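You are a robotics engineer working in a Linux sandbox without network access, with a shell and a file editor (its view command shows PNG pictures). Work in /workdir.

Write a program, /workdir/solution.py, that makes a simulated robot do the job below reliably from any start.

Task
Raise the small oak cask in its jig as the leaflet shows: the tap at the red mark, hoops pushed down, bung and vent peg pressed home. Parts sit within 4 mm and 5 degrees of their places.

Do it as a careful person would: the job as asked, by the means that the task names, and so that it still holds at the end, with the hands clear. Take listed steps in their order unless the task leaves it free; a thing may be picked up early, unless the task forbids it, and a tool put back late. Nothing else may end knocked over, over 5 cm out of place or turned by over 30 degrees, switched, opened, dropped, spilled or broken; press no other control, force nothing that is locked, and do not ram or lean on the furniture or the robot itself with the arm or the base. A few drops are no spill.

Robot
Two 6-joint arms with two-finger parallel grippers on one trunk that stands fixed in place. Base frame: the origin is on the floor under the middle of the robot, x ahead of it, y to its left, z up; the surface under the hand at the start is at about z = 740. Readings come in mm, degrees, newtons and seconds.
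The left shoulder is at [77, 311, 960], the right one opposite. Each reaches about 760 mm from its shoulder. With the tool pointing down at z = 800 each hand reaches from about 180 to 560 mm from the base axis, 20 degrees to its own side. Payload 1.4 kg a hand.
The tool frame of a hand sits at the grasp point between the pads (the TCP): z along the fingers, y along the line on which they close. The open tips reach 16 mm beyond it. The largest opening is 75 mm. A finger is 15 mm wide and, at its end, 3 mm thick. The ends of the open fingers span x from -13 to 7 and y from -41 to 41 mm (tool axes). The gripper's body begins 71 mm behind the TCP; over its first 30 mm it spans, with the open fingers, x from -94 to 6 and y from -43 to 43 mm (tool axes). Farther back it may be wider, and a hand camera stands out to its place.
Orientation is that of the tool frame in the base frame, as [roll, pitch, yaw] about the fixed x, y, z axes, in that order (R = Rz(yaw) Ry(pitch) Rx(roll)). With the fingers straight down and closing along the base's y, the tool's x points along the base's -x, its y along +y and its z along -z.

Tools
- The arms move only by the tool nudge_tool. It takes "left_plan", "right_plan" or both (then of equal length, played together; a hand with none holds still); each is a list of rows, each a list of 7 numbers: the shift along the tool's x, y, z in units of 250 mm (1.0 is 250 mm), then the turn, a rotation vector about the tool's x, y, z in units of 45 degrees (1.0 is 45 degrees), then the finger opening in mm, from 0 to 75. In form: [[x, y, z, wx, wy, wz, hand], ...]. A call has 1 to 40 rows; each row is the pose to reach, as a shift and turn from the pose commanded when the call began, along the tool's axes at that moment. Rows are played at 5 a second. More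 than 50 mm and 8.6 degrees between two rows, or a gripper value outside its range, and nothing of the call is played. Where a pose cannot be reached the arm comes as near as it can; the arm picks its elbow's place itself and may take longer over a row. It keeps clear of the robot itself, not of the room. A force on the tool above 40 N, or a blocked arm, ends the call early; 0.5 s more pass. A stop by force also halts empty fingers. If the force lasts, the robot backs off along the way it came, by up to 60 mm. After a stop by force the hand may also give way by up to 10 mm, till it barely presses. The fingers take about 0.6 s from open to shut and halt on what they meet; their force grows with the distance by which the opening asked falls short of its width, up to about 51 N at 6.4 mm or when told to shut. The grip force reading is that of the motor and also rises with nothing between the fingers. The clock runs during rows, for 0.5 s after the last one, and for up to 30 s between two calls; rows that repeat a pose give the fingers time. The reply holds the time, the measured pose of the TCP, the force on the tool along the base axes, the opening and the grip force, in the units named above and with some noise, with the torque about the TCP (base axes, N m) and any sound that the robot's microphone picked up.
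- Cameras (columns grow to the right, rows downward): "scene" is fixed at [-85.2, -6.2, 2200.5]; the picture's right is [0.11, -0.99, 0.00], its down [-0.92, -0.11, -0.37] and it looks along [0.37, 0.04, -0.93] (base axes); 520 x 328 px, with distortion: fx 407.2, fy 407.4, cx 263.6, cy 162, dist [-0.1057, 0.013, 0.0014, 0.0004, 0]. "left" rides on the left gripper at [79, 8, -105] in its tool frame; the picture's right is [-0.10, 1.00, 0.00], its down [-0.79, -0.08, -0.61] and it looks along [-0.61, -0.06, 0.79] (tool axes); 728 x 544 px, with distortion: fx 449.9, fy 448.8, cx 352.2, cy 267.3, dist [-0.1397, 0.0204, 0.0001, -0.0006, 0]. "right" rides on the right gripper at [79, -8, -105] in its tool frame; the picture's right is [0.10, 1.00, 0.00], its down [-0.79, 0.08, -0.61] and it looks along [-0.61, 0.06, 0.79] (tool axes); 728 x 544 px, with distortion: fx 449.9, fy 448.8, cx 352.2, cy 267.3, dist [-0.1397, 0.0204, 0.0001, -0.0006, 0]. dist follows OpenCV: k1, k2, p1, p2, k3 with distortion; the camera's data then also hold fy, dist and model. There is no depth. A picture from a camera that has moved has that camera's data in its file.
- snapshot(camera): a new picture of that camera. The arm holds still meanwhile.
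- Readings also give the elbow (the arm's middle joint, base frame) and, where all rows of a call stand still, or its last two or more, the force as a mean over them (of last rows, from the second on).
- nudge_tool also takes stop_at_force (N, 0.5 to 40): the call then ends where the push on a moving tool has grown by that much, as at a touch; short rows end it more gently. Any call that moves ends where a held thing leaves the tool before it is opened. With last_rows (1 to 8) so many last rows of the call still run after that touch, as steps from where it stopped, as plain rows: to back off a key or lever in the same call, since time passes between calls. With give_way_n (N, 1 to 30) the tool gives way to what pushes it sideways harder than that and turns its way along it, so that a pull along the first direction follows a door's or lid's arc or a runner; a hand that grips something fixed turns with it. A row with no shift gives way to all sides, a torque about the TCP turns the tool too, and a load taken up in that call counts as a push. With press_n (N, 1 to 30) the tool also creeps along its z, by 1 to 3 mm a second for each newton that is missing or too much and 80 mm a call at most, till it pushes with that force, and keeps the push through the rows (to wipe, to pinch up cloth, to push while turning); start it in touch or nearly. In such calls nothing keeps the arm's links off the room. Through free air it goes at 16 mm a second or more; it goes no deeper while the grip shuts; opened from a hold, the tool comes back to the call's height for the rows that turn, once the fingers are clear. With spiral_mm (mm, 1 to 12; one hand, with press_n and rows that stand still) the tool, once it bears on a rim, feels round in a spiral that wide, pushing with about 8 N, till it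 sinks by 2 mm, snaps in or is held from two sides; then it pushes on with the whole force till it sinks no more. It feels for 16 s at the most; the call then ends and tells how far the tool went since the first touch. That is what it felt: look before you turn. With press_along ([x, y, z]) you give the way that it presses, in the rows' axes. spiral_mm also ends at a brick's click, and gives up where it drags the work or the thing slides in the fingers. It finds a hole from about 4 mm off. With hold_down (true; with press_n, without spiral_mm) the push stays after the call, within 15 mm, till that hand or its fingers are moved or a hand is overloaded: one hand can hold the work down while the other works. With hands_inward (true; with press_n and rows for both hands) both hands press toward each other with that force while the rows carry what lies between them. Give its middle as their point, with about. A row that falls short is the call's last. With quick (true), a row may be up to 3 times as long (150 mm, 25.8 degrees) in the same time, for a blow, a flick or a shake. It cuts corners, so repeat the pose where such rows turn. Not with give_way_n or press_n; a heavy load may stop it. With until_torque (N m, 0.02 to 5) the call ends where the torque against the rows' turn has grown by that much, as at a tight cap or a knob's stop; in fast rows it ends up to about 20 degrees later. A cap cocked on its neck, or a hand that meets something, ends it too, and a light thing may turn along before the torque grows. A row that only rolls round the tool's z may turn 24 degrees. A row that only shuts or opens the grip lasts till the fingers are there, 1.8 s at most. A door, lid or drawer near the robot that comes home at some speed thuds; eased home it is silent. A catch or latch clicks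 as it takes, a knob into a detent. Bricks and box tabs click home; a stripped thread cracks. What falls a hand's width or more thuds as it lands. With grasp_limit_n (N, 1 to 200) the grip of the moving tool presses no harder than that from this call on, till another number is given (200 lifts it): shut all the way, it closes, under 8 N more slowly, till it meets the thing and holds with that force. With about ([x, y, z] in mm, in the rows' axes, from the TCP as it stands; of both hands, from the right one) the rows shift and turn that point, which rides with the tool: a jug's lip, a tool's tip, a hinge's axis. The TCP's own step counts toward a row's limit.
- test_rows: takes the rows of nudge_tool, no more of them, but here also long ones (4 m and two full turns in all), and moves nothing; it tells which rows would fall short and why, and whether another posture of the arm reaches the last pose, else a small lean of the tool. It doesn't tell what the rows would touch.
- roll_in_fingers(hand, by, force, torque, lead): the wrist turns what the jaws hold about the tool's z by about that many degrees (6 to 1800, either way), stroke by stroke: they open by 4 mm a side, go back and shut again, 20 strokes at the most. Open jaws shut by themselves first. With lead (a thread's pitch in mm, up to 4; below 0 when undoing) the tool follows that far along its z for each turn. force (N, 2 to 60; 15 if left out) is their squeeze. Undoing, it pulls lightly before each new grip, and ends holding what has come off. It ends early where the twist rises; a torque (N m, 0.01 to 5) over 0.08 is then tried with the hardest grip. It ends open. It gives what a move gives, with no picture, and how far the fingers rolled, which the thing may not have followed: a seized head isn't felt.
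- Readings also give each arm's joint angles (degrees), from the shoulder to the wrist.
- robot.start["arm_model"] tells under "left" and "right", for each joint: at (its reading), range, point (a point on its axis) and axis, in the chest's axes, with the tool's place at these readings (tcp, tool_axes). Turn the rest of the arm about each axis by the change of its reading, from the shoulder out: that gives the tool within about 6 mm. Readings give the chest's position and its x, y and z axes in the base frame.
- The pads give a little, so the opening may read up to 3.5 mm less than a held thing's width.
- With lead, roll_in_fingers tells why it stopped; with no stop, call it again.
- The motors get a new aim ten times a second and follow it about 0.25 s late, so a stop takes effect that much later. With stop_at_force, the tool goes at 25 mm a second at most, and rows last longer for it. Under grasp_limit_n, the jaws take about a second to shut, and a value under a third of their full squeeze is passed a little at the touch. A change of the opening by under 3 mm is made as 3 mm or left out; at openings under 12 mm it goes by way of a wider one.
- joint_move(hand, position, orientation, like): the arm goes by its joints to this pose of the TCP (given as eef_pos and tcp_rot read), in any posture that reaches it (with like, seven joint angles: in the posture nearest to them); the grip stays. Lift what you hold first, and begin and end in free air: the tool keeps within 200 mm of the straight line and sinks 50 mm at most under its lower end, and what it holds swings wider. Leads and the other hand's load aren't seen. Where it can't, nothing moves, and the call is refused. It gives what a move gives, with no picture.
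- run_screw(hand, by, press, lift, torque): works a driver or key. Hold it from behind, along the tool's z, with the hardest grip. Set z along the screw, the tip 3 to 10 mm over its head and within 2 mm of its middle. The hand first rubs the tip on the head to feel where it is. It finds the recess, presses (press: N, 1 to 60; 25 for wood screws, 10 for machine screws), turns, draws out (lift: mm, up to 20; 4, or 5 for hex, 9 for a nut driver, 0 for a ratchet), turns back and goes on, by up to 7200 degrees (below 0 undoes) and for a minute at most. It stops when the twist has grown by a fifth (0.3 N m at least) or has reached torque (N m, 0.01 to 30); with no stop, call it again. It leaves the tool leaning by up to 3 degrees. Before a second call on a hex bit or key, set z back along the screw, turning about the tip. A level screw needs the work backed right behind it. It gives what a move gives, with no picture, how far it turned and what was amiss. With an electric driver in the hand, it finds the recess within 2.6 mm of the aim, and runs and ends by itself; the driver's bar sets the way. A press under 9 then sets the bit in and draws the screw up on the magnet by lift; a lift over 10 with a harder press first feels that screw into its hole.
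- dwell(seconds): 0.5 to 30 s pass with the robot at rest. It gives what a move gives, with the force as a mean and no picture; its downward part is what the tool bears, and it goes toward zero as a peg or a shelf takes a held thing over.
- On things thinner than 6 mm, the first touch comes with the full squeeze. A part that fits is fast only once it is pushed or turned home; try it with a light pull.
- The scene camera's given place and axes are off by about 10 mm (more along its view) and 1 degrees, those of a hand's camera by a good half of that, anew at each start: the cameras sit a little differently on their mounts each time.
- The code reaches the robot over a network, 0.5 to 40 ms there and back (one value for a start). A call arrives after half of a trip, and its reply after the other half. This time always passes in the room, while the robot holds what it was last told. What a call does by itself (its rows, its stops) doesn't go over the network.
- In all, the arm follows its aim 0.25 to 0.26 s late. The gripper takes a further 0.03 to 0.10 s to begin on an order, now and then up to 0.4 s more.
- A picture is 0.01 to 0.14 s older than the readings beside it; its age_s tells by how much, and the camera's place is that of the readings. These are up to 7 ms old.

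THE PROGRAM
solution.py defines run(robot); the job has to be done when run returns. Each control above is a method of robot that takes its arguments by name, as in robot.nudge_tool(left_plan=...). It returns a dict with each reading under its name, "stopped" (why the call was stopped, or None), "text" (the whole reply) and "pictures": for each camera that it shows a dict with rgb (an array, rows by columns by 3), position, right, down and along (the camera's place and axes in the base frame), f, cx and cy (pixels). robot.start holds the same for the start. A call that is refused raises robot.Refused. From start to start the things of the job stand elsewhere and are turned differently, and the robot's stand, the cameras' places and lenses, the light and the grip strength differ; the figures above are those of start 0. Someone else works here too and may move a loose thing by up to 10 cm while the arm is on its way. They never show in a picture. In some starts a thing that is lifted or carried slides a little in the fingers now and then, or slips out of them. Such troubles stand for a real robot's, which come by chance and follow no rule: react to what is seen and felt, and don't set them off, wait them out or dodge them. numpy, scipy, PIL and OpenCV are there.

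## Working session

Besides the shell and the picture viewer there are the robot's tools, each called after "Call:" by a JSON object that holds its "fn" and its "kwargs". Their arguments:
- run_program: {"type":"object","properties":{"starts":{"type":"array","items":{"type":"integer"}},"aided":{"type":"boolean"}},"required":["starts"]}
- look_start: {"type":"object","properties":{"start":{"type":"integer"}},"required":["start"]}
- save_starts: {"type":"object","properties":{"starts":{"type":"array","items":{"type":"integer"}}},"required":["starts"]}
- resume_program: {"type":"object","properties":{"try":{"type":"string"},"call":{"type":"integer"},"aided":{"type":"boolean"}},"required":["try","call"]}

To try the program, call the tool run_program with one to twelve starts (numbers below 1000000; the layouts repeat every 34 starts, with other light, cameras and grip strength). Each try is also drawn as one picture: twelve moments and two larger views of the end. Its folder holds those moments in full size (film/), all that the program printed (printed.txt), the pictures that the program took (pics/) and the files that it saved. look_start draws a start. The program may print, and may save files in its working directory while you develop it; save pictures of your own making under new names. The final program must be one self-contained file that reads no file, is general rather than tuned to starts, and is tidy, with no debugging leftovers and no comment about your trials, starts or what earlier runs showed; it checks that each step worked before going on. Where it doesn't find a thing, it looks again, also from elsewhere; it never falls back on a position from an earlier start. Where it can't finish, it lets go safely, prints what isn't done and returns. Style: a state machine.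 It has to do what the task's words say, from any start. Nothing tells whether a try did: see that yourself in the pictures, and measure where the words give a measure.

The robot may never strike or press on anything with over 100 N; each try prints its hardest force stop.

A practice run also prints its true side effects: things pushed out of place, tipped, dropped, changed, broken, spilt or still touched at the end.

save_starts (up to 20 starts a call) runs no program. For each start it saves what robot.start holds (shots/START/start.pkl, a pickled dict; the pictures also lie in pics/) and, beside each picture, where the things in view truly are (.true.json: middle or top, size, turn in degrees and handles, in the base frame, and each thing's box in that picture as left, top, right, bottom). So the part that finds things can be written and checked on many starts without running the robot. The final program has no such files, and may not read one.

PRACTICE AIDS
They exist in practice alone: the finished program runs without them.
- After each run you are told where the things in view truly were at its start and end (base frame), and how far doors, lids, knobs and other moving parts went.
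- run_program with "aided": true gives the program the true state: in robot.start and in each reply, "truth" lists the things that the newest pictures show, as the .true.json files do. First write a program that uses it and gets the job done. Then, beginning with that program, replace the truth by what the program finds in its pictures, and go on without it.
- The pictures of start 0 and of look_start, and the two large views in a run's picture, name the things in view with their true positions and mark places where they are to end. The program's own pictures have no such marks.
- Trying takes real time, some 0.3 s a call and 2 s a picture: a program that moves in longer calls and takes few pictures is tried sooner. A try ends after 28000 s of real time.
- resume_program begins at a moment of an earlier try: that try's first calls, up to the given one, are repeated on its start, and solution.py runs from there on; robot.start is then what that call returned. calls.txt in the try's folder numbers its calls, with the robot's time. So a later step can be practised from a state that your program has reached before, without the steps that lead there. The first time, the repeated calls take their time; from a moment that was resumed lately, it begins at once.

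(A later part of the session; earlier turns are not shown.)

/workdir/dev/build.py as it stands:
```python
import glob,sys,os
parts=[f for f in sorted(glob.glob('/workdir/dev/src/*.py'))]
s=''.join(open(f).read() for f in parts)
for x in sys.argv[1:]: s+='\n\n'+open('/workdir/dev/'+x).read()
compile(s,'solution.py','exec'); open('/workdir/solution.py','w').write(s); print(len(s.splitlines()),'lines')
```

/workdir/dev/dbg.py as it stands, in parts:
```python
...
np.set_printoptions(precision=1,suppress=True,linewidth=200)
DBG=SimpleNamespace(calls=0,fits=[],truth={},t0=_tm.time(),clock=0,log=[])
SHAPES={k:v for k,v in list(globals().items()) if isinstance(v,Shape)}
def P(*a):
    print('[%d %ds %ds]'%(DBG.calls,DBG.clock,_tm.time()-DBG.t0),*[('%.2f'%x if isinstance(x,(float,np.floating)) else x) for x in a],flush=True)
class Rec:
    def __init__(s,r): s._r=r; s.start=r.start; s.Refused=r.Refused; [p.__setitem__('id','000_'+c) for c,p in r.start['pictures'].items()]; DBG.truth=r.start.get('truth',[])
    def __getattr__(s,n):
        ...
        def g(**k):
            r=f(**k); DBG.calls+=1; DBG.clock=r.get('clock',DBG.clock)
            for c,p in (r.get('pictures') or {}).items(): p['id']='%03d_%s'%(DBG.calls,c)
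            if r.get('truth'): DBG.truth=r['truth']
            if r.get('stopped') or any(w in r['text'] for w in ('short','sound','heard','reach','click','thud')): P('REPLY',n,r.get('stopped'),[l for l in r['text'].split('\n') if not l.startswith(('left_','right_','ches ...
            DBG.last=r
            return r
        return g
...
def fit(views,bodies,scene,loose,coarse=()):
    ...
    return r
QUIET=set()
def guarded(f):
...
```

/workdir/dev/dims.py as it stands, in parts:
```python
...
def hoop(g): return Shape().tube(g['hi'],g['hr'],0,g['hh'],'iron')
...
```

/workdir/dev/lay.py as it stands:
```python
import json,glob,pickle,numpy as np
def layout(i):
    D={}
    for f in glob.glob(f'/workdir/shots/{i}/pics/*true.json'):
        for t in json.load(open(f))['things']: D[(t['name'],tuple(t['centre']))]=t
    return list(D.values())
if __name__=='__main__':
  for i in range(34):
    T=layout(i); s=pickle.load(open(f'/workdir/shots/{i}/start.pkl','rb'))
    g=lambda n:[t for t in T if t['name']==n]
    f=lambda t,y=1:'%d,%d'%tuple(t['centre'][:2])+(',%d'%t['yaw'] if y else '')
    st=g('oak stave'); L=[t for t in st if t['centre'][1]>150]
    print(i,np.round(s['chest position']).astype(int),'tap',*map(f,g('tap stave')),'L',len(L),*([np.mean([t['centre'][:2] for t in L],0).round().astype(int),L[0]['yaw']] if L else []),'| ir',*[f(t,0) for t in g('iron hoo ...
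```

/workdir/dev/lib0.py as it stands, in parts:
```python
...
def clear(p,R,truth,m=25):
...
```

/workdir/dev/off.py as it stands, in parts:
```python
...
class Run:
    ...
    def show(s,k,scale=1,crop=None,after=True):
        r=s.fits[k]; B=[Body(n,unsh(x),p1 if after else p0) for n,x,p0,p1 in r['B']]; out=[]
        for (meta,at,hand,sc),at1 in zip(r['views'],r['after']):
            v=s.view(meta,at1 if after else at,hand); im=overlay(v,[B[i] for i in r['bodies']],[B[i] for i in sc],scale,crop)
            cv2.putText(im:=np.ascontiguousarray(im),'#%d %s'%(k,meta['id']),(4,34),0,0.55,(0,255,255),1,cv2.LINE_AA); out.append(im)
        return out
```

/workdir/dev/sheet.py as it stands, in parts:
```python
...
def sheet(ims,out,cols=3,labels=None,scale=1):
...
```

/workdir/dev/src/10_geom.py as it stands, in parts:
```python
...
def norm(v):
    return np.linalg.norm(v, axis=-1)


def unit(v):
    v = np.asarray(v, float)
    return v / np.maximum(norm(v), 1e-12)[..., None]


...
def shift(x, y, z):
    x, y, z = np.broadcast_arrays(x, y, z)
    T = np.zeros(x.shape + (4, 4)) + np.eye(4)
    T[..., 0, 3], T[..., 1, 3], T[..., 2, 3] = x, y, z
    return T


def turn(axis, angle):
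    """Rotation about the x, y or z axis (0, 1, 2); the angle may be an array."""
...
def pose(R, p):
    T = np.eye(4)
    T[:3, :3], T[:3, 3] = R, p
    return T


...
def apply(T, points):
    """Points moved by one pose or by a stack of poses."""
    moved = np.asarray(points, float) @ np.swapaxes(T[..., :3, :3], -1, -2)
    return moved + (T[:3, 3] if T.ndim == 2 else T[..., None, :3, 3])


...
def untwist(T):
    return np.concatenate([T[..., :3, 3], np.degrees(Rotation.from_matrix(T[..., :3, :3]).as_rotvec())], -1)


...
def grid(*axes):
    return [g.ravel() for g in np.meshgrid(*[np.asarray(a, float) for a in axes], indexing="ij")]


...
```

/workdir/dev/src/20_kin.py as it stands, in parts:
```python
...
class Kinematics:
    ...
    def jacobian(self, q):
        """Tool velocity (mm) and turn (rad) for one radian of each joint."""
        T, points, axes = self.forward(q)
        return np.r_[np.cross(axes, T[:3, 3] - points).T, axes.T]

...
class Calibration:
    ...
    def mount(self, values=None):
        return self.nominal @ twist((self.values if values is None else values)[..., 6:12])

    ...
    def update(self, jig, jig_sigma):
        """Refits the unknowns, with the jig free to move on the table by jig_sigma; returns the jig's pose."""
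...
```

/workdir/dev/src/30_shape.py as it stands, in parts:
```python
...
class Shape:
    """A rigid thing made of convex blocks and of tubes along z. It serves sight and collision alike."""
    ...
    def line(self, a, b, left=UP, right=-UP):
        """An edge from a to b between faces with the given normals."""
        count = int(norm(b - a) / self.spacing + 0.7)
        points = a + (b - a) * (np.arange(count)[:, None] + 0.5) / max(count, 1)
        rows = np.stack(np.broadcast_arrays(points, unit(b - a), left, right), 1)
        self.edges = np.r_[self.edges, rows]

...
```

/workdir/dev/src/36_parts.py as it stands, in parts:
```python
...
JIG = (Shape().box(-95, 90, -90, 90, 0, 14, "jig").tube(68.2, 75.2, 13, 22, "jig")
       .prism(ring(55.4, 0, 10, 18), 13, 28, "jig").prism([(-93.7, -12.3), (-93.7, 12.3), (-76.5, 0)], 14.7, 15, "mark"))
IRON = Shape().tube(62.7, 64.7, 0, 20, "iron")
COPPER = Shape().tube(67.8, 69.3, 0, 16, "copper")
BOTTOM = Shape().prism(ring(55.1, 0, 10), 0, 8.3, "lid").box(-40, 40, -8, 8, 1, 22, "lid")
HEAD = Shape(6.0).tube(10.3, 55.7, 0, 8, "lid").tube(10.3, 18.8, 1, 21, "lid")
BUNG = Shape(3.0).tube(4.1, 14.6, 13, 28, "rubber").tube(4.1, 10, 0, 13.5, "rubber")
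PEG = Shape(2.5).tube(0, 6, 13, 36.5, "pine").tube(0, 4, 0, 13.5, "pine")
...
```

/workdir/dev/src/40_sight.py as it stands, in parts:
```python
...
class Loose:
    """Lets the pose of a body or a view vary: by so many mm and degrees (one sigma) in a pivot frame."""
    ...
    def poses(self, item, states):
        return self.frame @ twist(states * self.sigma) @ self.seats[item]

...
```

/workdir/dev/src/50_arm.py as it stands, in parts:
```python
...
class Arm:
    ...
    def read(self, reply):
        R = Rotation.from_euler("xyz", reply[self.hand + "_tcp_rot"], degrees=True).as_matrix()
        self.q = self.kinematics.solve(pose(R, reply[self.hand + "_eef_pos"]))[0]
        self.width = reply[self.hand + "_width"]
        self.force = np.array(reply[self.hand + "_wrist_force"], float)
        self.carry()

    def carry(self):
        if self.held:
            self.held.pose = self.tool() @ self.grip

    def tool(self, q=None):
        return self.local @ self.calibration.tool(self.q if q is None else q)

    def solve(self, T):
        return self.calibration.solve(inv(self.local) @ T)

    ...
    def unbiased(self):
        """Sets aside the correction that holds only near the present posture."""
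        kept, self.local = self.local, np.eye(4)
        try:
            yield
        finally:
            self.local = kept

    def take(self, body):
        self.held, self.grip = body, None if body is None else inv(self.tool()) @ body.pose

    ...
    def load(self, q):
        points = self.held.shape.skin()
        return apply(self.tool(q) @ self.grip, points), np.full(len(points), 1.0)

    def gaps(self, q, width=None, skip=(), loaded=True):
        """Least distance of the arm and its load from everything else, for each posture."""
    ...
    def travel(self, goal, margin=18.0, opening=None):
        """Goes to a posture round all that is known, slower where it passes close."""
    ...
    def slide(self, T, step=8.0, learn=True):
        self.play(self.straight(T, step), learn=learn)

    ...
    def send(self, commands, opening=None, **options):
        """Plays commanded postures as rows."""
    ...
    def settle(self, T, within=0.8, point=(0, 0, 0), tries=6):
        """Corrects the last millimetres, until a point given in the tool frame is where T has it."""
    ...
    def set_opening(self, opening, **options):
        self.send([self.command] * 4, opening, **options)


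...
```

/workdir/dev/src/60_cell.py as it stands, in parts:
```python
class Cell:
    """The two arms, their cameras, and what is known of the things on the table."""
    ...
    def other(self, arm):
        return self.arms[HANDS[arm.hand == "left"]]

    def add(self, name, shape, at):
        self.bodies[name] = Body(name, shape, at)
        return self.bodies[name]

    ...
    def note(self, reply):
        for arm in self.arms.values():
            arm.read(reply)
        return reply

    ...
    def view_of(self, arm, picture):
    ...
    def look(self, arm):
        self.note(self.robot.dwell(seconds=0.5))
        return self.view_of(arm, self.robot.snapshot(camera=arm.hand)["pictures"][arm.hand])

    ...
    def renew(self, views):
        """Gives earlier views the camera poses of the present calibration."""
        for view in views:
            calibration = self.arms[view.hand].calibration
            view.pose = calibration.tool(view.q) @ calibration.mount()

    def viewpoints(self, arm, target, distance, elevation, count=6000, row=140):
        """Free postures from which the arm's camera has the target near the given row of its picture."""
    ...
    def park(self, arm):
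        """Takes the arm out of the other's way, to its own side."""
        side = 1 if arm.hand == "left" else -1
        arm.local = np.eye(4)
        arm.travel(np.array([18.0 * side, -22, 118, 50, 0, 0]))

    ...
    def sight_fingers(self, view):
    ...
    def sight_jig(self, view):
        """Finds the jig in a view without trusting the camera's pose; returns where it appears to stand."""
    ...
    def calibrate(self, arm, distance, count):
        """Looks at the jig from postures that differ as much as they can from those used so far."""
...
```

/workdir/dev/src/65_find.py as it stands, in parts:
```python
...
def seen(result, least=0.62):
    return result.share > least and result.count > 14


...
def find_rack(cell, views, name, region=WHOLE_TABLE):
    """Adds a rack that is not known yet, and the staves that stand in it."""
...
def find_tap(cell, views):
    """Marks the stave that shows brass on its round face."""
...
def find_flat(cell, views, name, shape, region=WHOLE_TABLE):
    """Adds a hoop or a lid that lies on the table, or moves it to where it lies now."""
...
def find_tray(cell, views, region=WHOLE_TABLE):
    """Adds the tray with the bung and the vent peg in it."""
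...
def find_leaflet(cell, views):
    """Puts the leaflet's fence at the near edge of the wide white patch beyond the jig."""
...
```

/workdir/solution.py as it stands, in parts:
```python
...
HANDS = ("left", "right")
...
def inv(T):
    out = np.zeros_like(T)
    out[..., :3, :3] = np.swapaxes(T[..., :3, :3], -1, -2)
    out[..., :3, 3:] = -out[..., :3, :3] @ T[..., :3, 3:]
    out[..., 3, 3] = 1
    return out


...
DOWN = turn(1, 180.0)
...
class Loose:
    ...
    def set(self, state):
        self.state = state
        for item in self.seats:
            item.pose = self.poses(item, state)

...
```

```bash
cd /workdir/dev; cat > src/70_grasp.py <<'E'


# ---------------------------------------------------------------- choosing grasps

class Pinch:
    """The ways to pinch a part: at spots on its top whose y is the closing line, leaning about that line.

    With a skew the fingers come down turned by so many degrees, and their squeeze turns the part square to them.
    """

    def __init__(self, spots, width, depth, clearance, lift, skews=(0,), cost=0.0):
        self.width, self.depth, self.lift = width, depth, lift
        skew, flip, lean = grid(skews, [0, 180], np.arange(-20, 71, 5))
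        ahead = 3.5 * np.clip(lean / 30, -1, 1)
        tools = (shift(0, 0, (5.1 - np.abs(ahead)) * np.abs(np.sin(np.radians(lean))) - depth)
                 @ turn(2, flip) @ DOWN @ turn(1, -lean) @ shift(-1.2 - ahead, 0, -15.8))
        spots = spots.reshape(-1, 1, 4, 4)
        self.poses, self.holds = [(spots @ each).reshape(-1, 4, 4) for each in (turn(2, skew) @ tools, tools)]
        self.costs = np.resize((lean / 35) ** 2 + (skew / 35) ** 2, len(self.poses)) + cost
        self.opening = width + 2 * clearance


AROUND = turn(2, np.arange(0, 360, 10))
PINCHES = {
    IRON: Pinch(AROUND @ shift(0, 63.7, 20), 2, 10, 11, 30),
    COPPER: Pinch(AROUND @ shift(0, 68.5, 16), 2, 9, 11, 30),
    BOTTOM: Pinch(shift([-20, 0, 20], 0, 22), 16, 10.5, 20, 30, np.arange(-40, 41, 10)),
    HEAD: Pinch(AROUND[:18] @ shift(0, 0, 21), 37.5, 10, 10, 30),
    BUNG: Pinch(AROUND[:18] @ shift(0, 0, 28), 29, 10, 9, 30),
    PEG: Pinch(AROUND[:18] @ shift(0, 0, 36.5), 12, 13, 9, 30),
}
BY_FACES = Pinch(shift(57.7, 0, 150) @ turn(2, 90), 9.3, 18, 10, 34)
BY_SIDES = Pinch(shift(59.3, 0, 150), 38, 16, 8, 34, cost=1.0)
RELEASE = 8.0


def raised(T, height):
    return shift(0, 0, height) @ T


def strain(arm, tools, lift):
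    """Postures for tool poses and for the same poses lifted, and a cost that grows toward the joints' limits."""
    q, room = arm.calibration.solve(np.stack([tools, raised(tools, lift)]))
    room = room.min(0)
    return q, np.where(room > 3.5, 7 / np.maximum(room, 1), np.inf)


def rate(arm, tools, width, lift, skip=(), least=1.5):
    """What each tool pose costs an arm that comes from above; endless where it cannot be taken."""
    q, cost = strain(arm, tools, lift)
    able = np.isfinite(cost)
    if able.any():
        with arm.unbiased():
            gap = arm.gaps(q[:, able], width, (*skip, arm.cell.other(arm)), loaded=False).min(0)
        cost[able] += np.where(gap > least, 2 / np.maximum(gap, 0.5), np.inf)
    return cost


def cheapest(arm, body, pinch, holds, costs, targets):
    """The least total cost over holds and targets, with the index of each."""
    tools = targets[:, None] @ holds
    bound = strain(arm, tools, pinch.lift)[1] + costs
    order = np.argsort(bound, axis=None)[:np.isfinite(bound).sum()]
    for first in range(0, len(order), 200):
        target, hold = np.unravel_index(order[first:first + 200], bound.shape)
        total = costs[hold] + rate(arm, tools[target, hold], pinch.width + RELEASE, pinch.lift, [body], 0.3)
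        if np.isfinite(total).any():
            return total.min(), hold[total.argmin()], target[total.argmin()]
    return np.inf, None, None


def plan_move(cell, body, pinch, targets, hands=HANDS):
    """The cheapest arm, grasp and target for moving a body; None if there is none."""
    moves = []
    for arm in (cell.arms[hand] for hand in hands):
        costs = rate(arm, body.pose @ pinch.poses, pinch.opening, pinch.lift) + pinch.costs
        able = np.flatnonzero(np.isfinite(costs))
        cost, hold, target = cheapest(arm, body, pinch, pinch.holds[able], costs[able], targets)
        if np.isfinite(cost):
            moves.append(SimpleNamespace(arm=arm, body=body, pinch=pinch, grasp=pinch.poses[able[hold]],
                                         hold=pinch.holds[able[hold]], target=targets[target], cost=cost))
    return min(moves, key=lambda move: move.cost, default=None)
E
cat > src/80_handle.py <<'E'


# ---------------------------------------------------------------- handling

class Moved(Trouble):
    """A thing is not where it was last seen."""


def observe(cell, arms, anchors, things):
    """Looks with some arms. Corrects their poses against the anchors, and fits things (body, sigma, pivot)."""
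    views = [cell.look(arm) for arm in arms]
    bodies = [body for body, _, _ in things]
    target = apply(things[0][0].pose, things[0][2][:3, 3]) if things else anchors[0].pose[:3, 3]

    def camera(view, riders=()):
        return Loose(view, [2.5, 2.5, 2.5, 0.5, 0.5, 0.5], inv(view.pose) @ shift(*target), riders)

    for arm, view in zip(arms, views) if anchors else ():
        loose = camera(view, [arm.held] if arm.held else [])
        fit([view], anchors, cell.scene, [loose], [loose])
    loose = [Loose(*thing) for thing in things]
    results = fit(views, [*anchors, *bodies], cell.scene, loose + [camera(view) for view in views if anchors], loose)
    for arm, view in zip(arms, views):
        arm.local = view.pose @ inv(arm.calibration.tool(view.q) @ arm.calibration.mount())
        if arm.held in bodies:
            arm.take(arm.held)
        arm.carry()
    return SimpleNamespace(views=views, fits=results, doubt=[np.sqrt(np.diag(each.covariance)) for each in loose])


def pick(cell, move):
    """Takes a part and lifts it clear."""
    arm, body, pinch = move.arm, move.body, move.pinch
    spot = shift(*apply(move.grasp, [0, 0, 10]))
    arm.local = np.eye(4)
    arm.travel(arm.solve(raised(body.pose @ move.grasp, pinch.lift))[0], opening=pinch.opening)
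    for height, sigma in ((pinch.depth + 4, [4, 4, 3, 0.7, 0.7, 2]), (0, [1.5, 1.5, 1.5, 0.5, 0.5, 1])):
        if not seen(observe(cell, [arm], [], [(body, sigma, spot)]).fits[body], 0.5):
            raise Moved(f"the {body.name} is not where it was")
        goal = raised(body.pose @ move.grasp, height)
        arm.slide(goal, 5)
        arm.settle(goal, 1.2, (0, 0, 12), 3)
    arm.set_opening(0)
    body.pose = arm.tool() @ inv(move.hold)
    arm.take(body)
    arm.slide(raised(arm.tool(), pinch.lift), 5)
    return observe(cell, [arm], [], [(body, [2, 2, 2, 3, 3, 3], spot)])
E
cat >> dbg.py <<'E'
import io as _io, glob as _gl
def _glob_ids():
    G={k:v for k,v in globals().items() if isinstance(v,(Shape,Pinch,type)) and not k.startswith('_') and getattr(v,'__module__',None)==Shape.__module__}
    G.update({'PIN%d'%i:p for i,p in enumerate(PINCHES.values())}); return G
def ckpt(tag,obj,robot):
    G={id(v):k for k,v in _glob_ids().items()}
    class K(_pk.Pickler):
        def persistent_id(s,o): return 'ROBOT' if o is robot else G.get(id(o))
    f=_io.BytesIO(); K(f).dump(obj)
    key=(round(DBG.last['clock'],1),tuple(np.round(DBG.last['left_eef_pos'],1)),tuple(np.round(DBG.last['right_eef_pos'],1)))
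    _pk.dump((key,DBG.calls,f.getvalue()),open('ckpt_%04d.pkl'%DBG.calls,'wb')); P('CKPT',tag)
def restore(robot):
    st=robot.start
    if not st.get('clock'): return None
    G=_glob_ids(); best=None
    for f in _gl.glob('/workdir/runs/*/ckpt_*.pkl'):
        key,calls,data=_pk.load(open(f,'rb')); d=abs(key[0]-st['clock'])/20+norm(np.subtract(key[1],st['left_eef_pos']))+norm(np.subtract(key[2],st['right_eef_pos']))
        if best is None or d<best[0]: best=(d,f,calls,data)
    class U(_pk.Unpickler):
        def persistent_load(s,k): return robot if k=='ROBOT' else G[k]
    DBG.calls=best[2]; DBG.last=st; P('RESUME',best[1],best[0]); return U(_io.BytesIO(best[3])).load()
def truth(name,near=None):
    T=[t for t in DBG.truth if name in t['name']]
    return T if near is None else min(T,key=lambda t:norm(np.subtract(t['centre'],near)),default=None)
def ut(T): return untwist(T)
E
python - <<'E'
p='/workdir/dev/dbg.py'; s=open(p).read()
s=s.replace("DBG=SimpleNamespace(calls=0,","DBG=SimpleNamespace(snaps=0,calls=0,")
s=s.replace("for c,p in (r.get('pictures') or {}).items(): p['id']='%03d_%s'%(DBG.calls,c)","for c,p in (r.get('pictures') or {}).items(): p['id']='%03d_%s'%(DBG.calls,c); p['k']=DBG.snaps; DBG.snaps+=1")
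s=s.replace("[p.__setitem__('id','000_'+c) for c,p in r.start['pictures'].items()]","[p.__setitem__('id','000_'+c) for c,p in (r.start.get('pictures') or {}).items()]")
s=s.replace("            DBG.last=r\n","            if 'clock' in r and 'left_eef_pos' in r: DBG.last=r\n")
s=s.replace("QUIET=set()","QUIET={'sight_fingers','sight_jig','refine'}")
open(p,'w').write(s)
E
cat > surv.py <<'E'
def survey(cell):
    views=[]
    for arm in cell.arms.values():
        v=cell.view_of(arm,cell.robot.start['pictures'][arm.hand]); cell.sight_fingers(v); views.append(v)
        arm.calibration.update(np.eye(4),np.zeros(3))
    for arm in sorted(cell.arms.values(),key=lambda a:-a.tool()[2,3]): cell.park(arm)
    for arm,spots in ((cell.arms['left'],[(430,400),(660,420),(660,120),(500,90)]),(cell.arms['right'],[(440,-380),(660,-250),(400,-130),(600,-30)])):
        for x,y in spots:
            Q=cell.viewpoints(arm,np.array([x,y,750.]),(300,420),(45,88))
            cams=arm.tool(Q)@arm.calibration.mount()
            steep=unit(cams[:,:3,3]-[x,y,750])[:,2]
            arm.travel(Q[np.argmax(steep-np.abs(Q[:,5])/300-np.abs(Q[:,4])/300)],25); views.append(cell.look(arm))
        if 'jig' not in cell.bodies:
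            at=cell.sight_jig(views[-1]); cell.add('jig',JIG,at)
        cell.jig_free=arm.hand=='left'
        views+=cell.calibrate(arm,(280,380),6 if arm.hand=='left' else 4)
        P(arm.hand,'jig',untwist(cell.bodies['jig'].pose),np.round(arm.calibration.values,2).tolist(),arm.calibration.misfit)
        cell.park(arm)
    cell.renew(views)
    P(find_rack(cell,views,'rack 1'),find_rack(cell,views,'rack 2'),find_tap(cell,views),[find_flat(cell,views,n,s) for n,s in (('iron 1',IRON),('iron 2',IRON),('copper',COPPER),('bottom',BOTTOM),('head',HEAD))],find_tray(cell,views))
    find_leaflet(cell,views); cell.fences.remove(cell.unseen); cell.note(cell.robot.dwell(seconds=0.5))
    if cell.bodies['iron 1'].pose[1,3]>cell.bodies['iron 2'].pose[1,3]:
        a,b=cell.bodies['iron 1'],cell.bodies['iron 2']; a.pose,b.pose=b.pose,a.pose
E
cat > exp2.py <<'E'
@guarded
def run(robot):
    cell=restore(robot)
    if cell is None:
        cell=Cell(robot); survey(cell); ckpt('surveyed',cell,robot)
    jig=cell.bodies['jig']; hoop=cell.bodies['iron 1']
    m=plan_move(cell,hoop,PINCHES[IRON],jig.pose@shift(0,0,14)@AROUND); arm=m.arm
    P(arm.hand,ut(m.grasp),m.cost)
    o=pick(cell,m); P('picked',arm.width,ut(m.hold@arm.grip),o.doubt)
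    goal=lambda h:raised(m.target,h)@inv(arm.grip)
    arm.travel(arm.solve(goal(30))[0])
    for h in (17,):
        o=observe(cell,[arm],[jig],[(hoop,[1.5,1.5,1.5,2,2,2],np.eye(4))]); P('local',ut(inv(arm.calibration.tool(arm.q))@arm.tool()),'grip',ut(m.hold@arm.grip),o.doubt)
        arm.slide(goal(h),5); P(arm.settle(goal(h),0.8,arm.grip[:3,3]))
    o=observe(cell,[arm],[jig],[(hoop,[1.5,1.5,1.5,2,2,2],np.eye(4))]); P('hoop in jig',ut(inv(jig.pose)@hoop.pose))
    m.target=shift(0,2.5,0)@m.target
    arm.slide(goal(-3),3); P('down',ut(inv(jig.pose)@hoop.pose),arm.force)
    arm.take(None); arm.set_opening(10); arm.slide(raised(arm.tool(),35),5)
    o=observe(cell,[arm],[jig],[(hoop,[1.5,1.5,1.5,2,2,0],np.eye(4))]); P('hoop in jig',ut(inv(jig.pose)@hoop.pose))
    ckpt('hoop',cell,robot)
    # stiffness
    T=jig.pose@shift(-15,0,28)@turn(2,-25)@DOWN@turn(1,-20)@shift(-4,0,-15.8)
    arm.travel(arm.solve(raised(T,30))[0],opening=0); arm.slide(raised(T,-2),3); q0=arm.command.copy(); Tc=arm.kinematics.tool(q0)
    for d in (0,5,10,20,30,45,60,45,30,15,0):
        arm.send([arm.kinematics.solve(raised(Tc,-d))[0]]*3); r=cell.note(robot.dwell(seconds=0.7))
        J=arm.kinematics.jacobian(arm.q); J[:3]/=1000; tau=J.T@np.r_[arm.force,r['left_moment']]
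        P(d,'tip',apply(inv(jig.pose)@arm.tool(),[4,0,15.8]),'F',arm.force,'M',np.round(r['left_moment'],2).tolist(),'dq',np.round(arm.command-arm.q,2).tolist(),'tau',np.round(tau,2).tolist())
    arm.slide(raised(T,40),5)
E
python build.py dbg.py surv.py exp2.py; python world.py | cut -c1-150
```

```text
1558 lines
0 iron 1:l-10(1.9) bottom:l-40(3.2) copper:r-35(2.5) iron 2:l-25(1.5) head:l-40(2.6) bung:r-40(2.6) peg:r-45(2.5) 1.0
1 iron 1:l-10(1.9) bottom:l-40(3.2) copper:r-35(2.2) iron 2:l-40(2.5) head:r-40(2.8) bung:r-40(2.5) peg:r-40(2.3) 1.0
2 iron 1:l-15(2.0) bottom:l-50(5.5) copper:r-40(2.5) iron 2:l-25(1.5) head:r-45(3.0) bung:r-45(2.9) peg:r-45(2.7) 1.1
3 iron 1:l-10(2.0) bottom:l-45(3.7) copper:r-30(2.0) iron 2:l-25(1.7) head:r-35(2.5) bung:r-35(2.4) peg:r-40(2.3) 0.8
4 iron 1:l10(2.4) bottom:-- copper:r-45(2.9) iron 2:l-20(1.4) head:l-40(2.5) bung:r-50(3.3) peg:r-50(3.1) 1.0
5 iron 1:l5(2.1) bottom:l-45(3.8) copper:r-25(1.9) iron 2:l-30(1.8) head:r-30(2.3) bung:r-35(2.2) peg:r-35(2.0) 1.1
6 iron 1:l15(2.5) bottom:-- copper:r-50(3.9) iron 2:l-30(1.7) head:r-45(3.1) bung:r-45(2.9) peg:r-45(2.8) 0.7
7 iron 1:l-10(1.9) bottom:r-50(3.9) copper:r-30(2.0) iron 2:l-40(2.2) head:r-35(2.5) bung:r-35(2.4) peg:r-40(2.4) 1.0
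8 iron 1:l-35(2.8) bottom:-- copper:r-45(3.9) iron 2:-- head:r-50(3.8) bung:r-55(3.7) peg:r-55(3.3) 0.5
9 iron 1:l-15(2.0) bottom:l-40(2.8) copper:r-40(2.5) iron 2:l-25(1.7) head:r-40(2.7) bung:r-40(2.5) peg:r-40(2.4) 0.8
10 iron 1:l-10(2.0) bottom:l-40(4.0) copper:r-40(2.6) iron 2:l15(1.7) head:r-40(2.8) bung:r-40(2.8) peg:r-45(2.8) 1.0
11 iron 1:l5(2.1) bottom:l-50(4.2) copper:r-30(2.0) iron 2:l-50(3.2) head:r-35(2.4) bung:r-35(2.2) peg:r-35(2.1) 0.9
12 iron 1:l-10(2.0) bottom:l-45(3.5) copper:r-30(2.0) iron 2:l-20(1.3) head:r-35(2.5) bung:r-35(2.4) peg:r-40(2.3) 1.0
13 iron 1:l-10(2.0) bottom:r-45(3.9) copper:r-30(1.9) iron 2:l-20(1.3) head:r-35(2.5) bung:r-35(2.4) peg:r-40(2.3) 1.1
14 iron 1:l5(2.1) bottom:l-45(3.8) copper:r-35(2.1) iron 2:l-40(2.2) head:r-40(2.6) bung:r-40(2.6) peg:r-40(2.3) 1.0
15 iron 1:l-30(2.5) bottom:l-50(4.0) copper:r-45(2.9) iron 2:l-35(2.0) head:r-40(2.7) bung:r-40(2.8) peg:r-45(2.5) 0.8
16 iron 1:l-5(2.0) bottom:r-50(5.1) copper:r-35(2.4) iron 2:l-50(3.2) head:r-40(2.9) bung:r-40(2.9) peg:r-45(2.9) 0.9
17 iron 1:l-15(2.1) bottom:-- copper:r-50(3.9) iron 2:l-45(2.6) head:l-40(2.5) bung:r-55(3.7) peg:r-55(3.5) 0.8
18 iron 1:l-15(2.0) bottom:-- copper:r-40(2.5) iron 2:l-25(1.6) head:r-40(2.9) bung:r-45(2.8) peg:r-45(2.5) 0.8
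19 iron 1:l5(2.2) bottom:l-50(4.2) copper:r-35(2.4) iron 2:l-20(1.4) head:r-35(2.7) bung:r-40(2.5) peg:r-40(2.4) 0.7
20 iron 1:l-30(2.7) bottom:-- copper:r-35(2.4) iron 2:l-40(2.5) head:r-40(2.8) bung:r-40(2.6) peg:r-45(2.5) 0.6
21 iron 1:l5(2.1) bottom:-- copper:r-50(4.6) iron 2:l-40(2.3) head:l-45(3.0) bung:r-55(4.2) peg:-- 0.7
22 iron 1:l5(2.0) bottom:l-45(3.9) copper:r-35(2.2) iron 2:l-40(2.3) head:r-35(2.4) bung:r-35(2.2) peg:r-35(2.1) 0.8
23 iron 1:l-15(2.0) bottom:l-50(3.9) copper:r-45(3.0) iron 2:l-40(2.3) head:r-45(3.3) bung:r-45(2.9) peg:r-45(2.8) 0.8
24 iron 1:l5(2.0) bottom:l-50(4.3) copper:r-30(2.0) iron 2:l-40(2.3) head:r-35(2.5) bung:r-35(2.5) peg:r-40(2.5) 0.9
25 iron 1:l-15(2.0) bottom:l-45(4.5) copper:r-35(2.1) iron 2:l-20(1.3) head:r-40(2.6) bung:r-40(2.5) peg:r-40(2.3) 1.0
26 iron 1:l5(2.0) bottom:l-40(3.5) copper:r-35(2.1) iron 2:l-30(1.8) head:l-35(2.3) bung:r-40(2.6) peg:r-40(2.5) 1.1
27 iron 1:l-25(2.3) bottom:-- copper:r-45(3.4) iron 2:l-35(2.0) head:r-50(3.4) bung:r-50(3.3) peg:r-50(3.2) 0.6
28 iron 1:l-10(1.9) bottom:l-40(3.4) copper:r-40(2.5) iron 2:l-35(2.2) head:r-45(3.0) bung:r-45(2.9) peg:r-45(2.8) 0.9
29 iron 1:l-10(2.0) bottom:l-40(3.1) copper:r-35(2.1) iron 2:l-35(2.1) head:r-40(2.6) bung:r-40(2.5) peg:r-40(2.3) 0.9
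30 iron 1:l-10(1.9) bottom:l-40(3.4) copper:r-40(2.7) iron 2:l-25(1.7) head:r-45(3.1) bung:r-45(3.1) peg:r-50(3.0) 0.9
31 iron 1:l5(2.1) bottom:l-40(3.1) copper:r-35(2.3) iron 2:l-30(1.7) head:r-40(2.6) bung:r-40(2.5) peg:r-40(2.4) 0.9
32 iron 1:l5(2.1) bottom:r-50(4.1) copper:r-35(2.2) iron 2:l-35(2.0) head:r-35(2.5) bung:r-35(2.3) peg:r-40(2.2) 0.9
33 iron 1:l-15(2.0) bottom:l-40(3.1) copper:r-35(2.3) iron 2:l-35(2.1) head:r-40(2.8) bung:r-40(2.8) peg:r-45(2.6) 0.9
```

Call:
{"fn": "run_program", "kwargs": {"starts": [0,1], "aided": true}}

```text
start 0: the program ran to its end; ended at 207 s after 115 calls; force stops 0; side effects: none; picture: runs/009_start0/film.png
truly, at the start (base frame, mm): tap stave middle [304.0, -11.0, 821.0], turned -73.0 degrees; oak stave middle [332.0, -57.0, 821.0], turned -73.0 degrees; oak stave middle [347.0, -106.0, 821.0], turned -73.0 degrees; oak stave middle [361.0, -156.0, 821.0], turned -73.0 degrees; oak stave middle [376.0, -206.0, 821.0], turned -73.0 degrees; oak stave middle [452.0, 502.0, 821.0], turned -110.0 degrees; oak stave middle [434.0, 454.0, 821.0], turned -110.0 degrees; oak stave middle [417.0, 404.0, 821.0], turned -110.0 degrees; oak stave middle [398.0, 356.0, 821.0], turned -110.0 degrees; oak stave middle [379.0, 307.0, 821.0], turned -110.0 degrees; iron hoop middle [601.0, 271.0, 750.0], turned -75.0 degrees; iron hoop middle [625.0, 475.0, 750.0], turned -108.0 degrees; copper hoop middle [702.0, -276.0, 748.0], turned -114.0 degrees; cask bottom middle [641.0, 84.0, 751.0], turned -83.0 degrees; cask head middle [581.0, -72.0, 750.0], turned -94.0 degrees; rubber bung middle [505.0, -397.0, 761.0], turned -121.0 degrees
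truly, at the end (base frame, mm): tap stave middle [304.0, -11.0, 821.0], turned -73.0 degrees; oak stave middle [332.0, -57.0, 821.0], turned -73.0 degrees; oak stave middle [347.0, -106.0, 821.0], turned -73.0 degrees; oak stave middle [361.0, -156.0, 821.0], turned -73.0 degrees; oak stave middle [376.0, -206.0, 821.0], turned -73.0 degrees; oak stave middle [452.0, 502.0, 821.0], turned -110.0 degrees; oak stave middle [434.0, 454.0, 821.0], turned -110.0 degrees; oak stave middle [417.0, 404.0, 821.0], turned -110.0 degrees; oak stave middle [398.0, 356.0, 821.0], turned -110.0 degrees; iron hoop middle [490.0, 90.0, 765.0], turned -116.0 degrees; iron hoop middle [625.0, 475.0, 750.0], turned -108.0 degrees; copper hoop middle [702.0, -276.0, 748.0], turned -114.0 degrees; cask bottom middle [641.0, 84.0, 751.0], turned -83.0 degrees; cask head middle [581.0, -72.0, 750.0], turned -94.0 degrees; rubber bung middle [505.0, -397.0, 761.0], turned -121.0 degrees; vent peg middle [547.0, -423.0, 766.0], turned -121.0 degrees
0.90/0.80/18 [-0.7 -1.1  0.2 -0.  -0.  -0.3]
[85 165s 173s]  fit#55 observe ['085_left'] jig 0.90/0.80/18 iron 1 0.86/0.82/67 [-0.1 -0.   0.  -0.1  0.  -0. ] [-0.  0. -0. -0.  0. -0.]
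[85 165s 173s] hoop in jig [  0.   -1.   31.9  -0.1  -0.3 -40.2]
[86 167s 177s] down [ -0.2   1.8  13.6   0.3   0.  -40.1] [-0.1 -1.3  3.6]
[90 172s 182s]  fit#56 observe ['090_left'] jig 0.98/0.76/70 [-0.2 -1.3  0.3 -0.2  0.1 -0. ]
[90 172s 182s]  fit#57 observe ['090_left'] jig 0.98/0.77/62 iron 1 0.79/0.87/74 [ 0.8 -1.   1.5 -0.4 -0.   0. ] [ 0.  0. -0.  0.  0. -0.]
[90 172s 183s] hoop in jig [ -0.3   0.5  15.   -0.1   0.2 -40.1]
[90 172s 183s] CKPT hoop
[94 180s 189s] 0 tip [-14.   -0.2  30.7] F [-0.4  0.2  4.5] M [-0.03, 0.07, 0.0] dq [-0.09, 1.69, 0.01, -0.74, -0.27, 0.25] tau [-0.0, -1.88, -0.97, -0.04, 0.05, -0.02]
[96 183s 191s] 5 tip [-14.1  -0.4  30.4] F [-3.3  1.7  8.1] M [0.02, 0.06, 0.04] dq [-0.03, 2.24, 0.23, -1.5, -0.22, 0.11] tau [0.06, -2.9, -0.72, 0.61, -0.02, -0.03]
[98 185s 193s] 10 tip [-14.2  -0.6  30.2] F [-2.4  2.   9. ] M [0.02, 0.07, 0.0] dq [-0.01, 2.81, 0.43, -2.28, -0.21, 0.14] tau [0.33, -3.41, -1.18, 0.42, -0.12, 0.03]
[100 188s 195s] 20 tip [-14.   -0.6  29.6] F [-3.8  2.4 13.2] M [-0.01, 0.08, 0.02] dq [-0.02, 3.94, 0.81, -3.79, -0.21, 0.13] tau [0.22, -5.04, -1.77, 0.58, -0.06, -0.0]
[102 190s 198s] 30 tip [-14.1  -0.7  29.1] F [-5.4  2.8 17.9] M [0.04, 0.13, 0.0] dq [0.04, 5.17, 1.04, -5.25, -0.09, 0.18] tau [0.03, -6.79, -2.34, 0.83, -0.02, 0.01]
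[104 192s 200s] 45 tip [-14.2  -0.7  28.1] F [-9.6  5.5 24.2] M [0.03, 0.1, 0.01] dq [0.04, 7.09, 1.18, -7.3, -0.09, 0.19] tau [0.28, -8.75, -2.2, 1.72, -0.13, 0.04]
[106 195s 202s] 60 tip [-14.7  -0.4  25.2] F [-11.9   6.4  29.7] M [0.06, 0.17, -0.02] dq [0.04, 8.6, 1.67, -9.81, -0.07, 0.28] tau [0.14, -10.64, -2.58, 2.22, -0.08, 0.06]
[108 197s 204s] 45 tip [-14.1  -1.   28.1] F [-7.8  5.2 24. ] M [0.06, 0.15, 0.01] dq [0.07, 6.73, 1.94, -8.1, -0.09, 0.22] tau [0.53, -8.91, -2.72, 1.42, -0.22, 0.06]
[110 199s 207s] 30 tip [-14.1  -0.6  28.9] F [-6.2  4.4 18.4] M [0.03, 0.14, -0.03] dq [0.03, 4.94, 1.5, -5.77, -0.1, 0.18] tau [0.5, -6.75, -1.94, 1.18, -0.18, 0.08]
[112 202s 209s] 15 tip [-14.   -0.5  29.7] F [-3.1  2.5 12.3] M [0.02, 0.07, -0.01] dq [0.02, 3.12, 1.13, -3.58, -0.11, 0.17] tau [0.38, -4.74, -1.73, 0.5, -0.15, 0.05]
[114 204s 211s] 0 tip [-13.9  -0.4  30.6] F [-1.6  0.2  4.5] M [-0.02, 0.01, 0.0] dq [-0.0, 1.42, 0.57, -1.32, -0.11, 0.15] tau [-0.25, -1.75, -0.63, 0.18, 0.1, -0.03]

start 1: the program ran to its end; ended at 208 s after 113 calls; force stops 0; side effects: none; picture: runs/009_start1/film.png
truly, at the start (base frame, mm): tap stave middle [343.0, -121.0, 821.0], turned -69.0 degrees; oak stave middle [375.0, -165.0, 821.0], turned -69.0 degrees; oak stave middle [394.0, -213.0, 821.0], turned -69.0 degrees; oak stave middle [413.0, -262.0, 821.0], turned -69.0 degrees; oak stave middle [432.0, -310.0, 821.0], turned -69.0 degrees; oak stave middle [453.0, 448.0, 821.0], turned -94.0 degrees; oak stave middle [449.0, 397.0, 821.0], turned -94.0 degrees; oak stave middle [447.0, 345.0, 821.0], turned -94.0 degrees; oak stave middle [441.0, 293.0, 821.0], turned -94.0 degrees; oak stave middle [438.0, 241.0, 821.0], turned -94.0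 degrees; iron hoop middle [588.0, 255.0, 750.0], turned -91.0 degrees; iron hoop middle [714.0, 426.0, 750.0], turned -113.0 degrees; copper hoop middle [682.0, -282.0, 748.0], turned -118.0 degrees; cask bottom middle [657.0, 61.0, 751.0], turned -71.0 degrees; cask head middle [658.0, -85.0, 750.0], turned -96.0 degrees; rubber bung middle [487.0, -424.0, 761.0], turned -72.0 degrees
truly, at the end (base frame, mm): tap stave middle [343.0, -121.0, 821.0], turned -69.0 degrees; oak stave middle [375.0, -165.0, 821.0], turned -69.0 degrees; oak stave middle [394.0, -213.0, 821.0], turned -69.0 degrees; oak stave middle [413.0, -262.0, 821.0], turned -69.0 degrees; oak stave middle [432.0, -310.0, 821.0], turned -69.0 degrees; oak stave middle [453.0, 448.0, 821.0], turned -94.0 degrees; oak stave middle [449.0, 397.0, 821.0], turned -94.0 degrees; oak stave middle [447.0, 345.0, 821.0], turned -94.0 degrees; oak stave middle [441.0, 293.0, 821.0], turned -94.0 degrees; iron hoop middle [490.0, 90.0, 765.0], turned -113.0 degrees; iron hoop middle [714.0, 426.0, 750.0], turned -113.0 degrees; copper hoop middle [682.0, -282.0, 748.0], turned -118.0 degrees; cask bottom middle [657.0, 61.0, 751.0], turned -71.0 degrees; cask head middle [658.0, -85.0, 750.0], turned -96.0 degrees; rubber bung middle [487.0, -424.0, 761.0], turned -72.0 degrees; vent peg middle [534.0, -408.0, 766.0], turned -72.0 degrees
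31 [-0.5 -0.  -1.3  0.3 -0.2  0.1]
[83 165s 166s]  fit#53 observe ['083_left'] jig 0.94/0.85/31 iron 1 0.87/0.74/55 [-0.2  0.   0.1  0.1  0.1 -0. ] [-0. -0. -0.  0. -0.  0.]
[83 165s 166s] hoop in jig [ -1.4  -1.5  30.    0.5   0.  -20.3]
[84 168s 170s] down [ -0.1   1.1  12.9   0.1   0.  -20.1] [-0.3 -0.1  2. ]
[88 172s 175s]  fit#54 observe ['088_left'] jig 0.93/0.73/81 [-0.7 -1.3  0.9  0.1  0.3 -0.3]
[88 172s 175s]  fit#55 observe ['088_left'] jig 0.98/0.74/74 iron 1 0.66/0.87/47 [ 0.3 -1.6  2.  -0.1 -0.   0. ] [-0.  -0.  -0.  -0.1  0.  -0. ]
[88 172s 175s] hoop in jig [ -0.4  -0.5  14.9   0.1  -0.  -20.1]
[88 172s 175s] CKPT hoop
[92 182s 182s] 0 tip [-13.8  -2.1  29.6] F [-1.6  0.3  3.2] M [0.03, 0.05, -0.01] dq [-0.04, 1.1, 0.42, -0.77, 0.28, -0.51] tau [-0.24, -1.12, -0.25, 0.25, 0.08, -0.01]
[94 184s 184s] 5 tip [-13.8  -2.1  29.2] F [-0.9  0.6  6. ] M [0.06, 0.06, -0.02] dq [-0.04, 1.65, 0.64, -1.54, 0.28, -0.51] tau [0.03, -2.43, -1.17, -0.0, -0.04, 0.04]
[96 186s 185s] 10 tip [-13.9  -2.4  28.8] F [-0.9  0.7  8.1] M [0.1, 0.11, -0.02] dq [-0.0, 2.26, 0.72, -2.13, 0.3, -0.47] tau [0.07, -3.31, -1.66, -0.05, -0.07, 0.05]
[98 189s 187s] 20 tip [-14.1  -2.6  28.1] F [-4.1  1.7 12.8] M [0.07, 0.12, -0.03] dq [0.03, 3.45, 1.04, -3.64, 0.31, -0.44] tau [-0.22, -4.86, -1.74, 0.46, 0.06, 0.02]
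[100 191s 189s] 30 tip [-13.9  -2.   27.1] F [-4.7  2.8 17.6] M [0.12, 0.21, -0.01] dq [-0.05, 4.66, 1.25, -5.06, 0.28, -0.51] tau [0.12, -6.73, -2.56, 0.54, -0.08, 0.04]
[102 193s 191s] 45 tip [-13.8  -2.4  25.9] F [-7.4  4.8 23.7] M [0.12, 0.2, 0.02] dq [-0.01, 6.5, 1.56, -7.22, 0.3, -0.48] tau [0.39, -8.91, -3.0, 0.97, -0.19, 0.04]
[104 195s 193s] 60 tip [-14.1  -2.6  24. ] F [-11.7   6.6  30. ] M [0.14, 0.23, -0.02] dq [0.08, 8.38, 1.66, -9.3, 0.43, -0.39] tau [0.15, -10.88, -2.92, 1.76, -0.12, 0.07]
[106 198s 195s] 45 tip [-13.9  -2.6  25.8] F [-9.6  4.7 22.9] M [0.11, 0.18, -0.02] dq [0.02, 6.42, 1.71, -7.39, 0.31, -0.45] tau [-0.18, -8.25, -2.1, 1.45, 0.02, 0.03]
[108 200s 197s] 30 tip [-14.   -2.5  27.2] F [-4.6  3.4 18.4] M [0.14, 0.17, -0.03] dq [0.02, 4.57, 1.45, -5.28, 0.3, -0.45] tau [0.37, -7.09, -2.73, 0.52, -0.2, 0.1]
[110 202s 199s] 15 tip [-13.7  -2.3  28.4] F [-2.   2.8 11.1] M [0.04, 0.13, -0.01] dq [-0.02, 2.81, 0.94, -2.91, 0.29, -0.49] tau [0.71, -4.34, -1.78, 0.23, -0.25, 0.07]
[112 205s 201s] 0 tip [-14.1  -2.6  29.6] F [-1.5  1.7  3.5] M [0.01, 0.01, 0.02] dq [0.03, 1.17, 0.26, -0.58, 0.31, -0.44] tau [0.4, -1.2, -0.17, 0.32, -0.15, 0.02]
```

```bash
cd /workdir/dev; cat > show.py <<'E'
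from off import *
r=Run(sys.argv[1]); ks=[]
for a in sys.argv[2:]:
    if a.startswith('-'): continue
    ks+=list(range(int(a.split(':')[0]),int(a.split(':')[1]))) if ':' in a else [int(a)]
o=dict(a[1:].split('=') for a in sys.argv[2:] if a.startswith('-'))
sc=float(o.get('s',1)); crop=tuple(map(int,o['c'].split(','))) if 'c' in o else None
ims=[im[:int(440*sc)] if not crop else im for k in ks for im in r.show(k,sc,crop,not o.get('b'))]
sheet(ims,'/workdir/pics/a.png',int(o.get('n',2)),None,float(o.get('z',1)))
E
grep -v "tip\|left jig\|right jig" ../runs/009_start0/printed.txt | cut -c1-210; python show.py 009_start0 48 49 50 52 55 57
```

```text
[60 123s 126s] True True True [True, True, True, True, True] True
[61 132s 132s] CKPT surveyed
[61 132s 132s] left [-55.4  31.5  26.7 -85.6 148.2   7.5] 1.94
[64 141s 142s]  fit#49 observe ['064_left'] iron 1 0.98/0.90/91 [-1.3  1.   1.4  0.6  0.1  0. ]
[68 145s 145s]  fit#50 observe ['068_left'] iron 1 0.97/0.87/86 [ 0.1  0.2  0.2 -0.  -0.1  0.1]
[73 151s 154s]  fit#51 observe ['073_left'] iron 1 0.97/0.78/70 [ 1.1  0.9 -0.9 -0.1 -0.4  3.1]
[73 151s 154s] picked 2.10 [ 2.9  3.8 -0.4 -0.1 -0.4  3.1] [array([0.8, 1.5, 0.3, 0.1, 0.1, 1.5])]
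[76 156s 162s]  fit#52 observe ['076_left'] jig 0.91/0.81/22 [-0.6 -0.5 -2.7 -0.   0.1  0.2]
[76 156s 162s]  fit#53 observe ['076_left'] jig 0.91/0.81/22 iron 1 0.91/0.83/69 [-0.   0.1  0.   0.1  0.1 -0. ] [ 0. -0. -0.  0.  0.  0.]
[76 156s 162s] local [ 1.3 -0.4  2.5 -0.   0.1 -0.2] grip [ 2.8  3.9 -0.4  0.  -0.4  3.1] [array([0.2, 0.1, 0.2, 0.2, 0.2, 2. ])]
[83 164s 171s] [ 0.8 -0.2  1. ]
[85 165s 173s]  fit#54 observe ['085_left'] jig 0.90/0.80/18 [-0.7 -1.1  0.2 -0.  -0.  -0.3]
[85 165s 173s]  fit#55 observe ['085_left'] jig 0.90/0.80/18 iron 1 0.86/0.82/67 [-0.1 -0.   0.  -0.1  0.  -0. ] [-0.  0. -0. -0.  0. -0.]
[85 165s 173s] hoop in jig [  0.   -1.   31.9  -0.1  -0.3 -40.2]
[86 167s 177s] down [ -0.2   1.8  13.6   0.3   0.  -40.1] [-0.1 -1.3  3.6]
[90 172s 182s]  fit#56 observe ['090_left'] jig 0.98/0.76/70 [-0.2 -1.3  0.3 -0.2  0.1 -0. ]
[90 172s 182s]  fit#57 observe ['090_left'] jig 0.98/0.77/62 iron 1 0.79/0.87/74 [ 0.8 -1.   1.5 -0.4 -0.   0. ] [ 0.  0. -0.  0.  0. -0.]
[90 172s 183s] hoop in jig [ -0.3   0.5  15.   -0.1   0.2 -40.1]
[90 172s 183s] CKPT hoop
```

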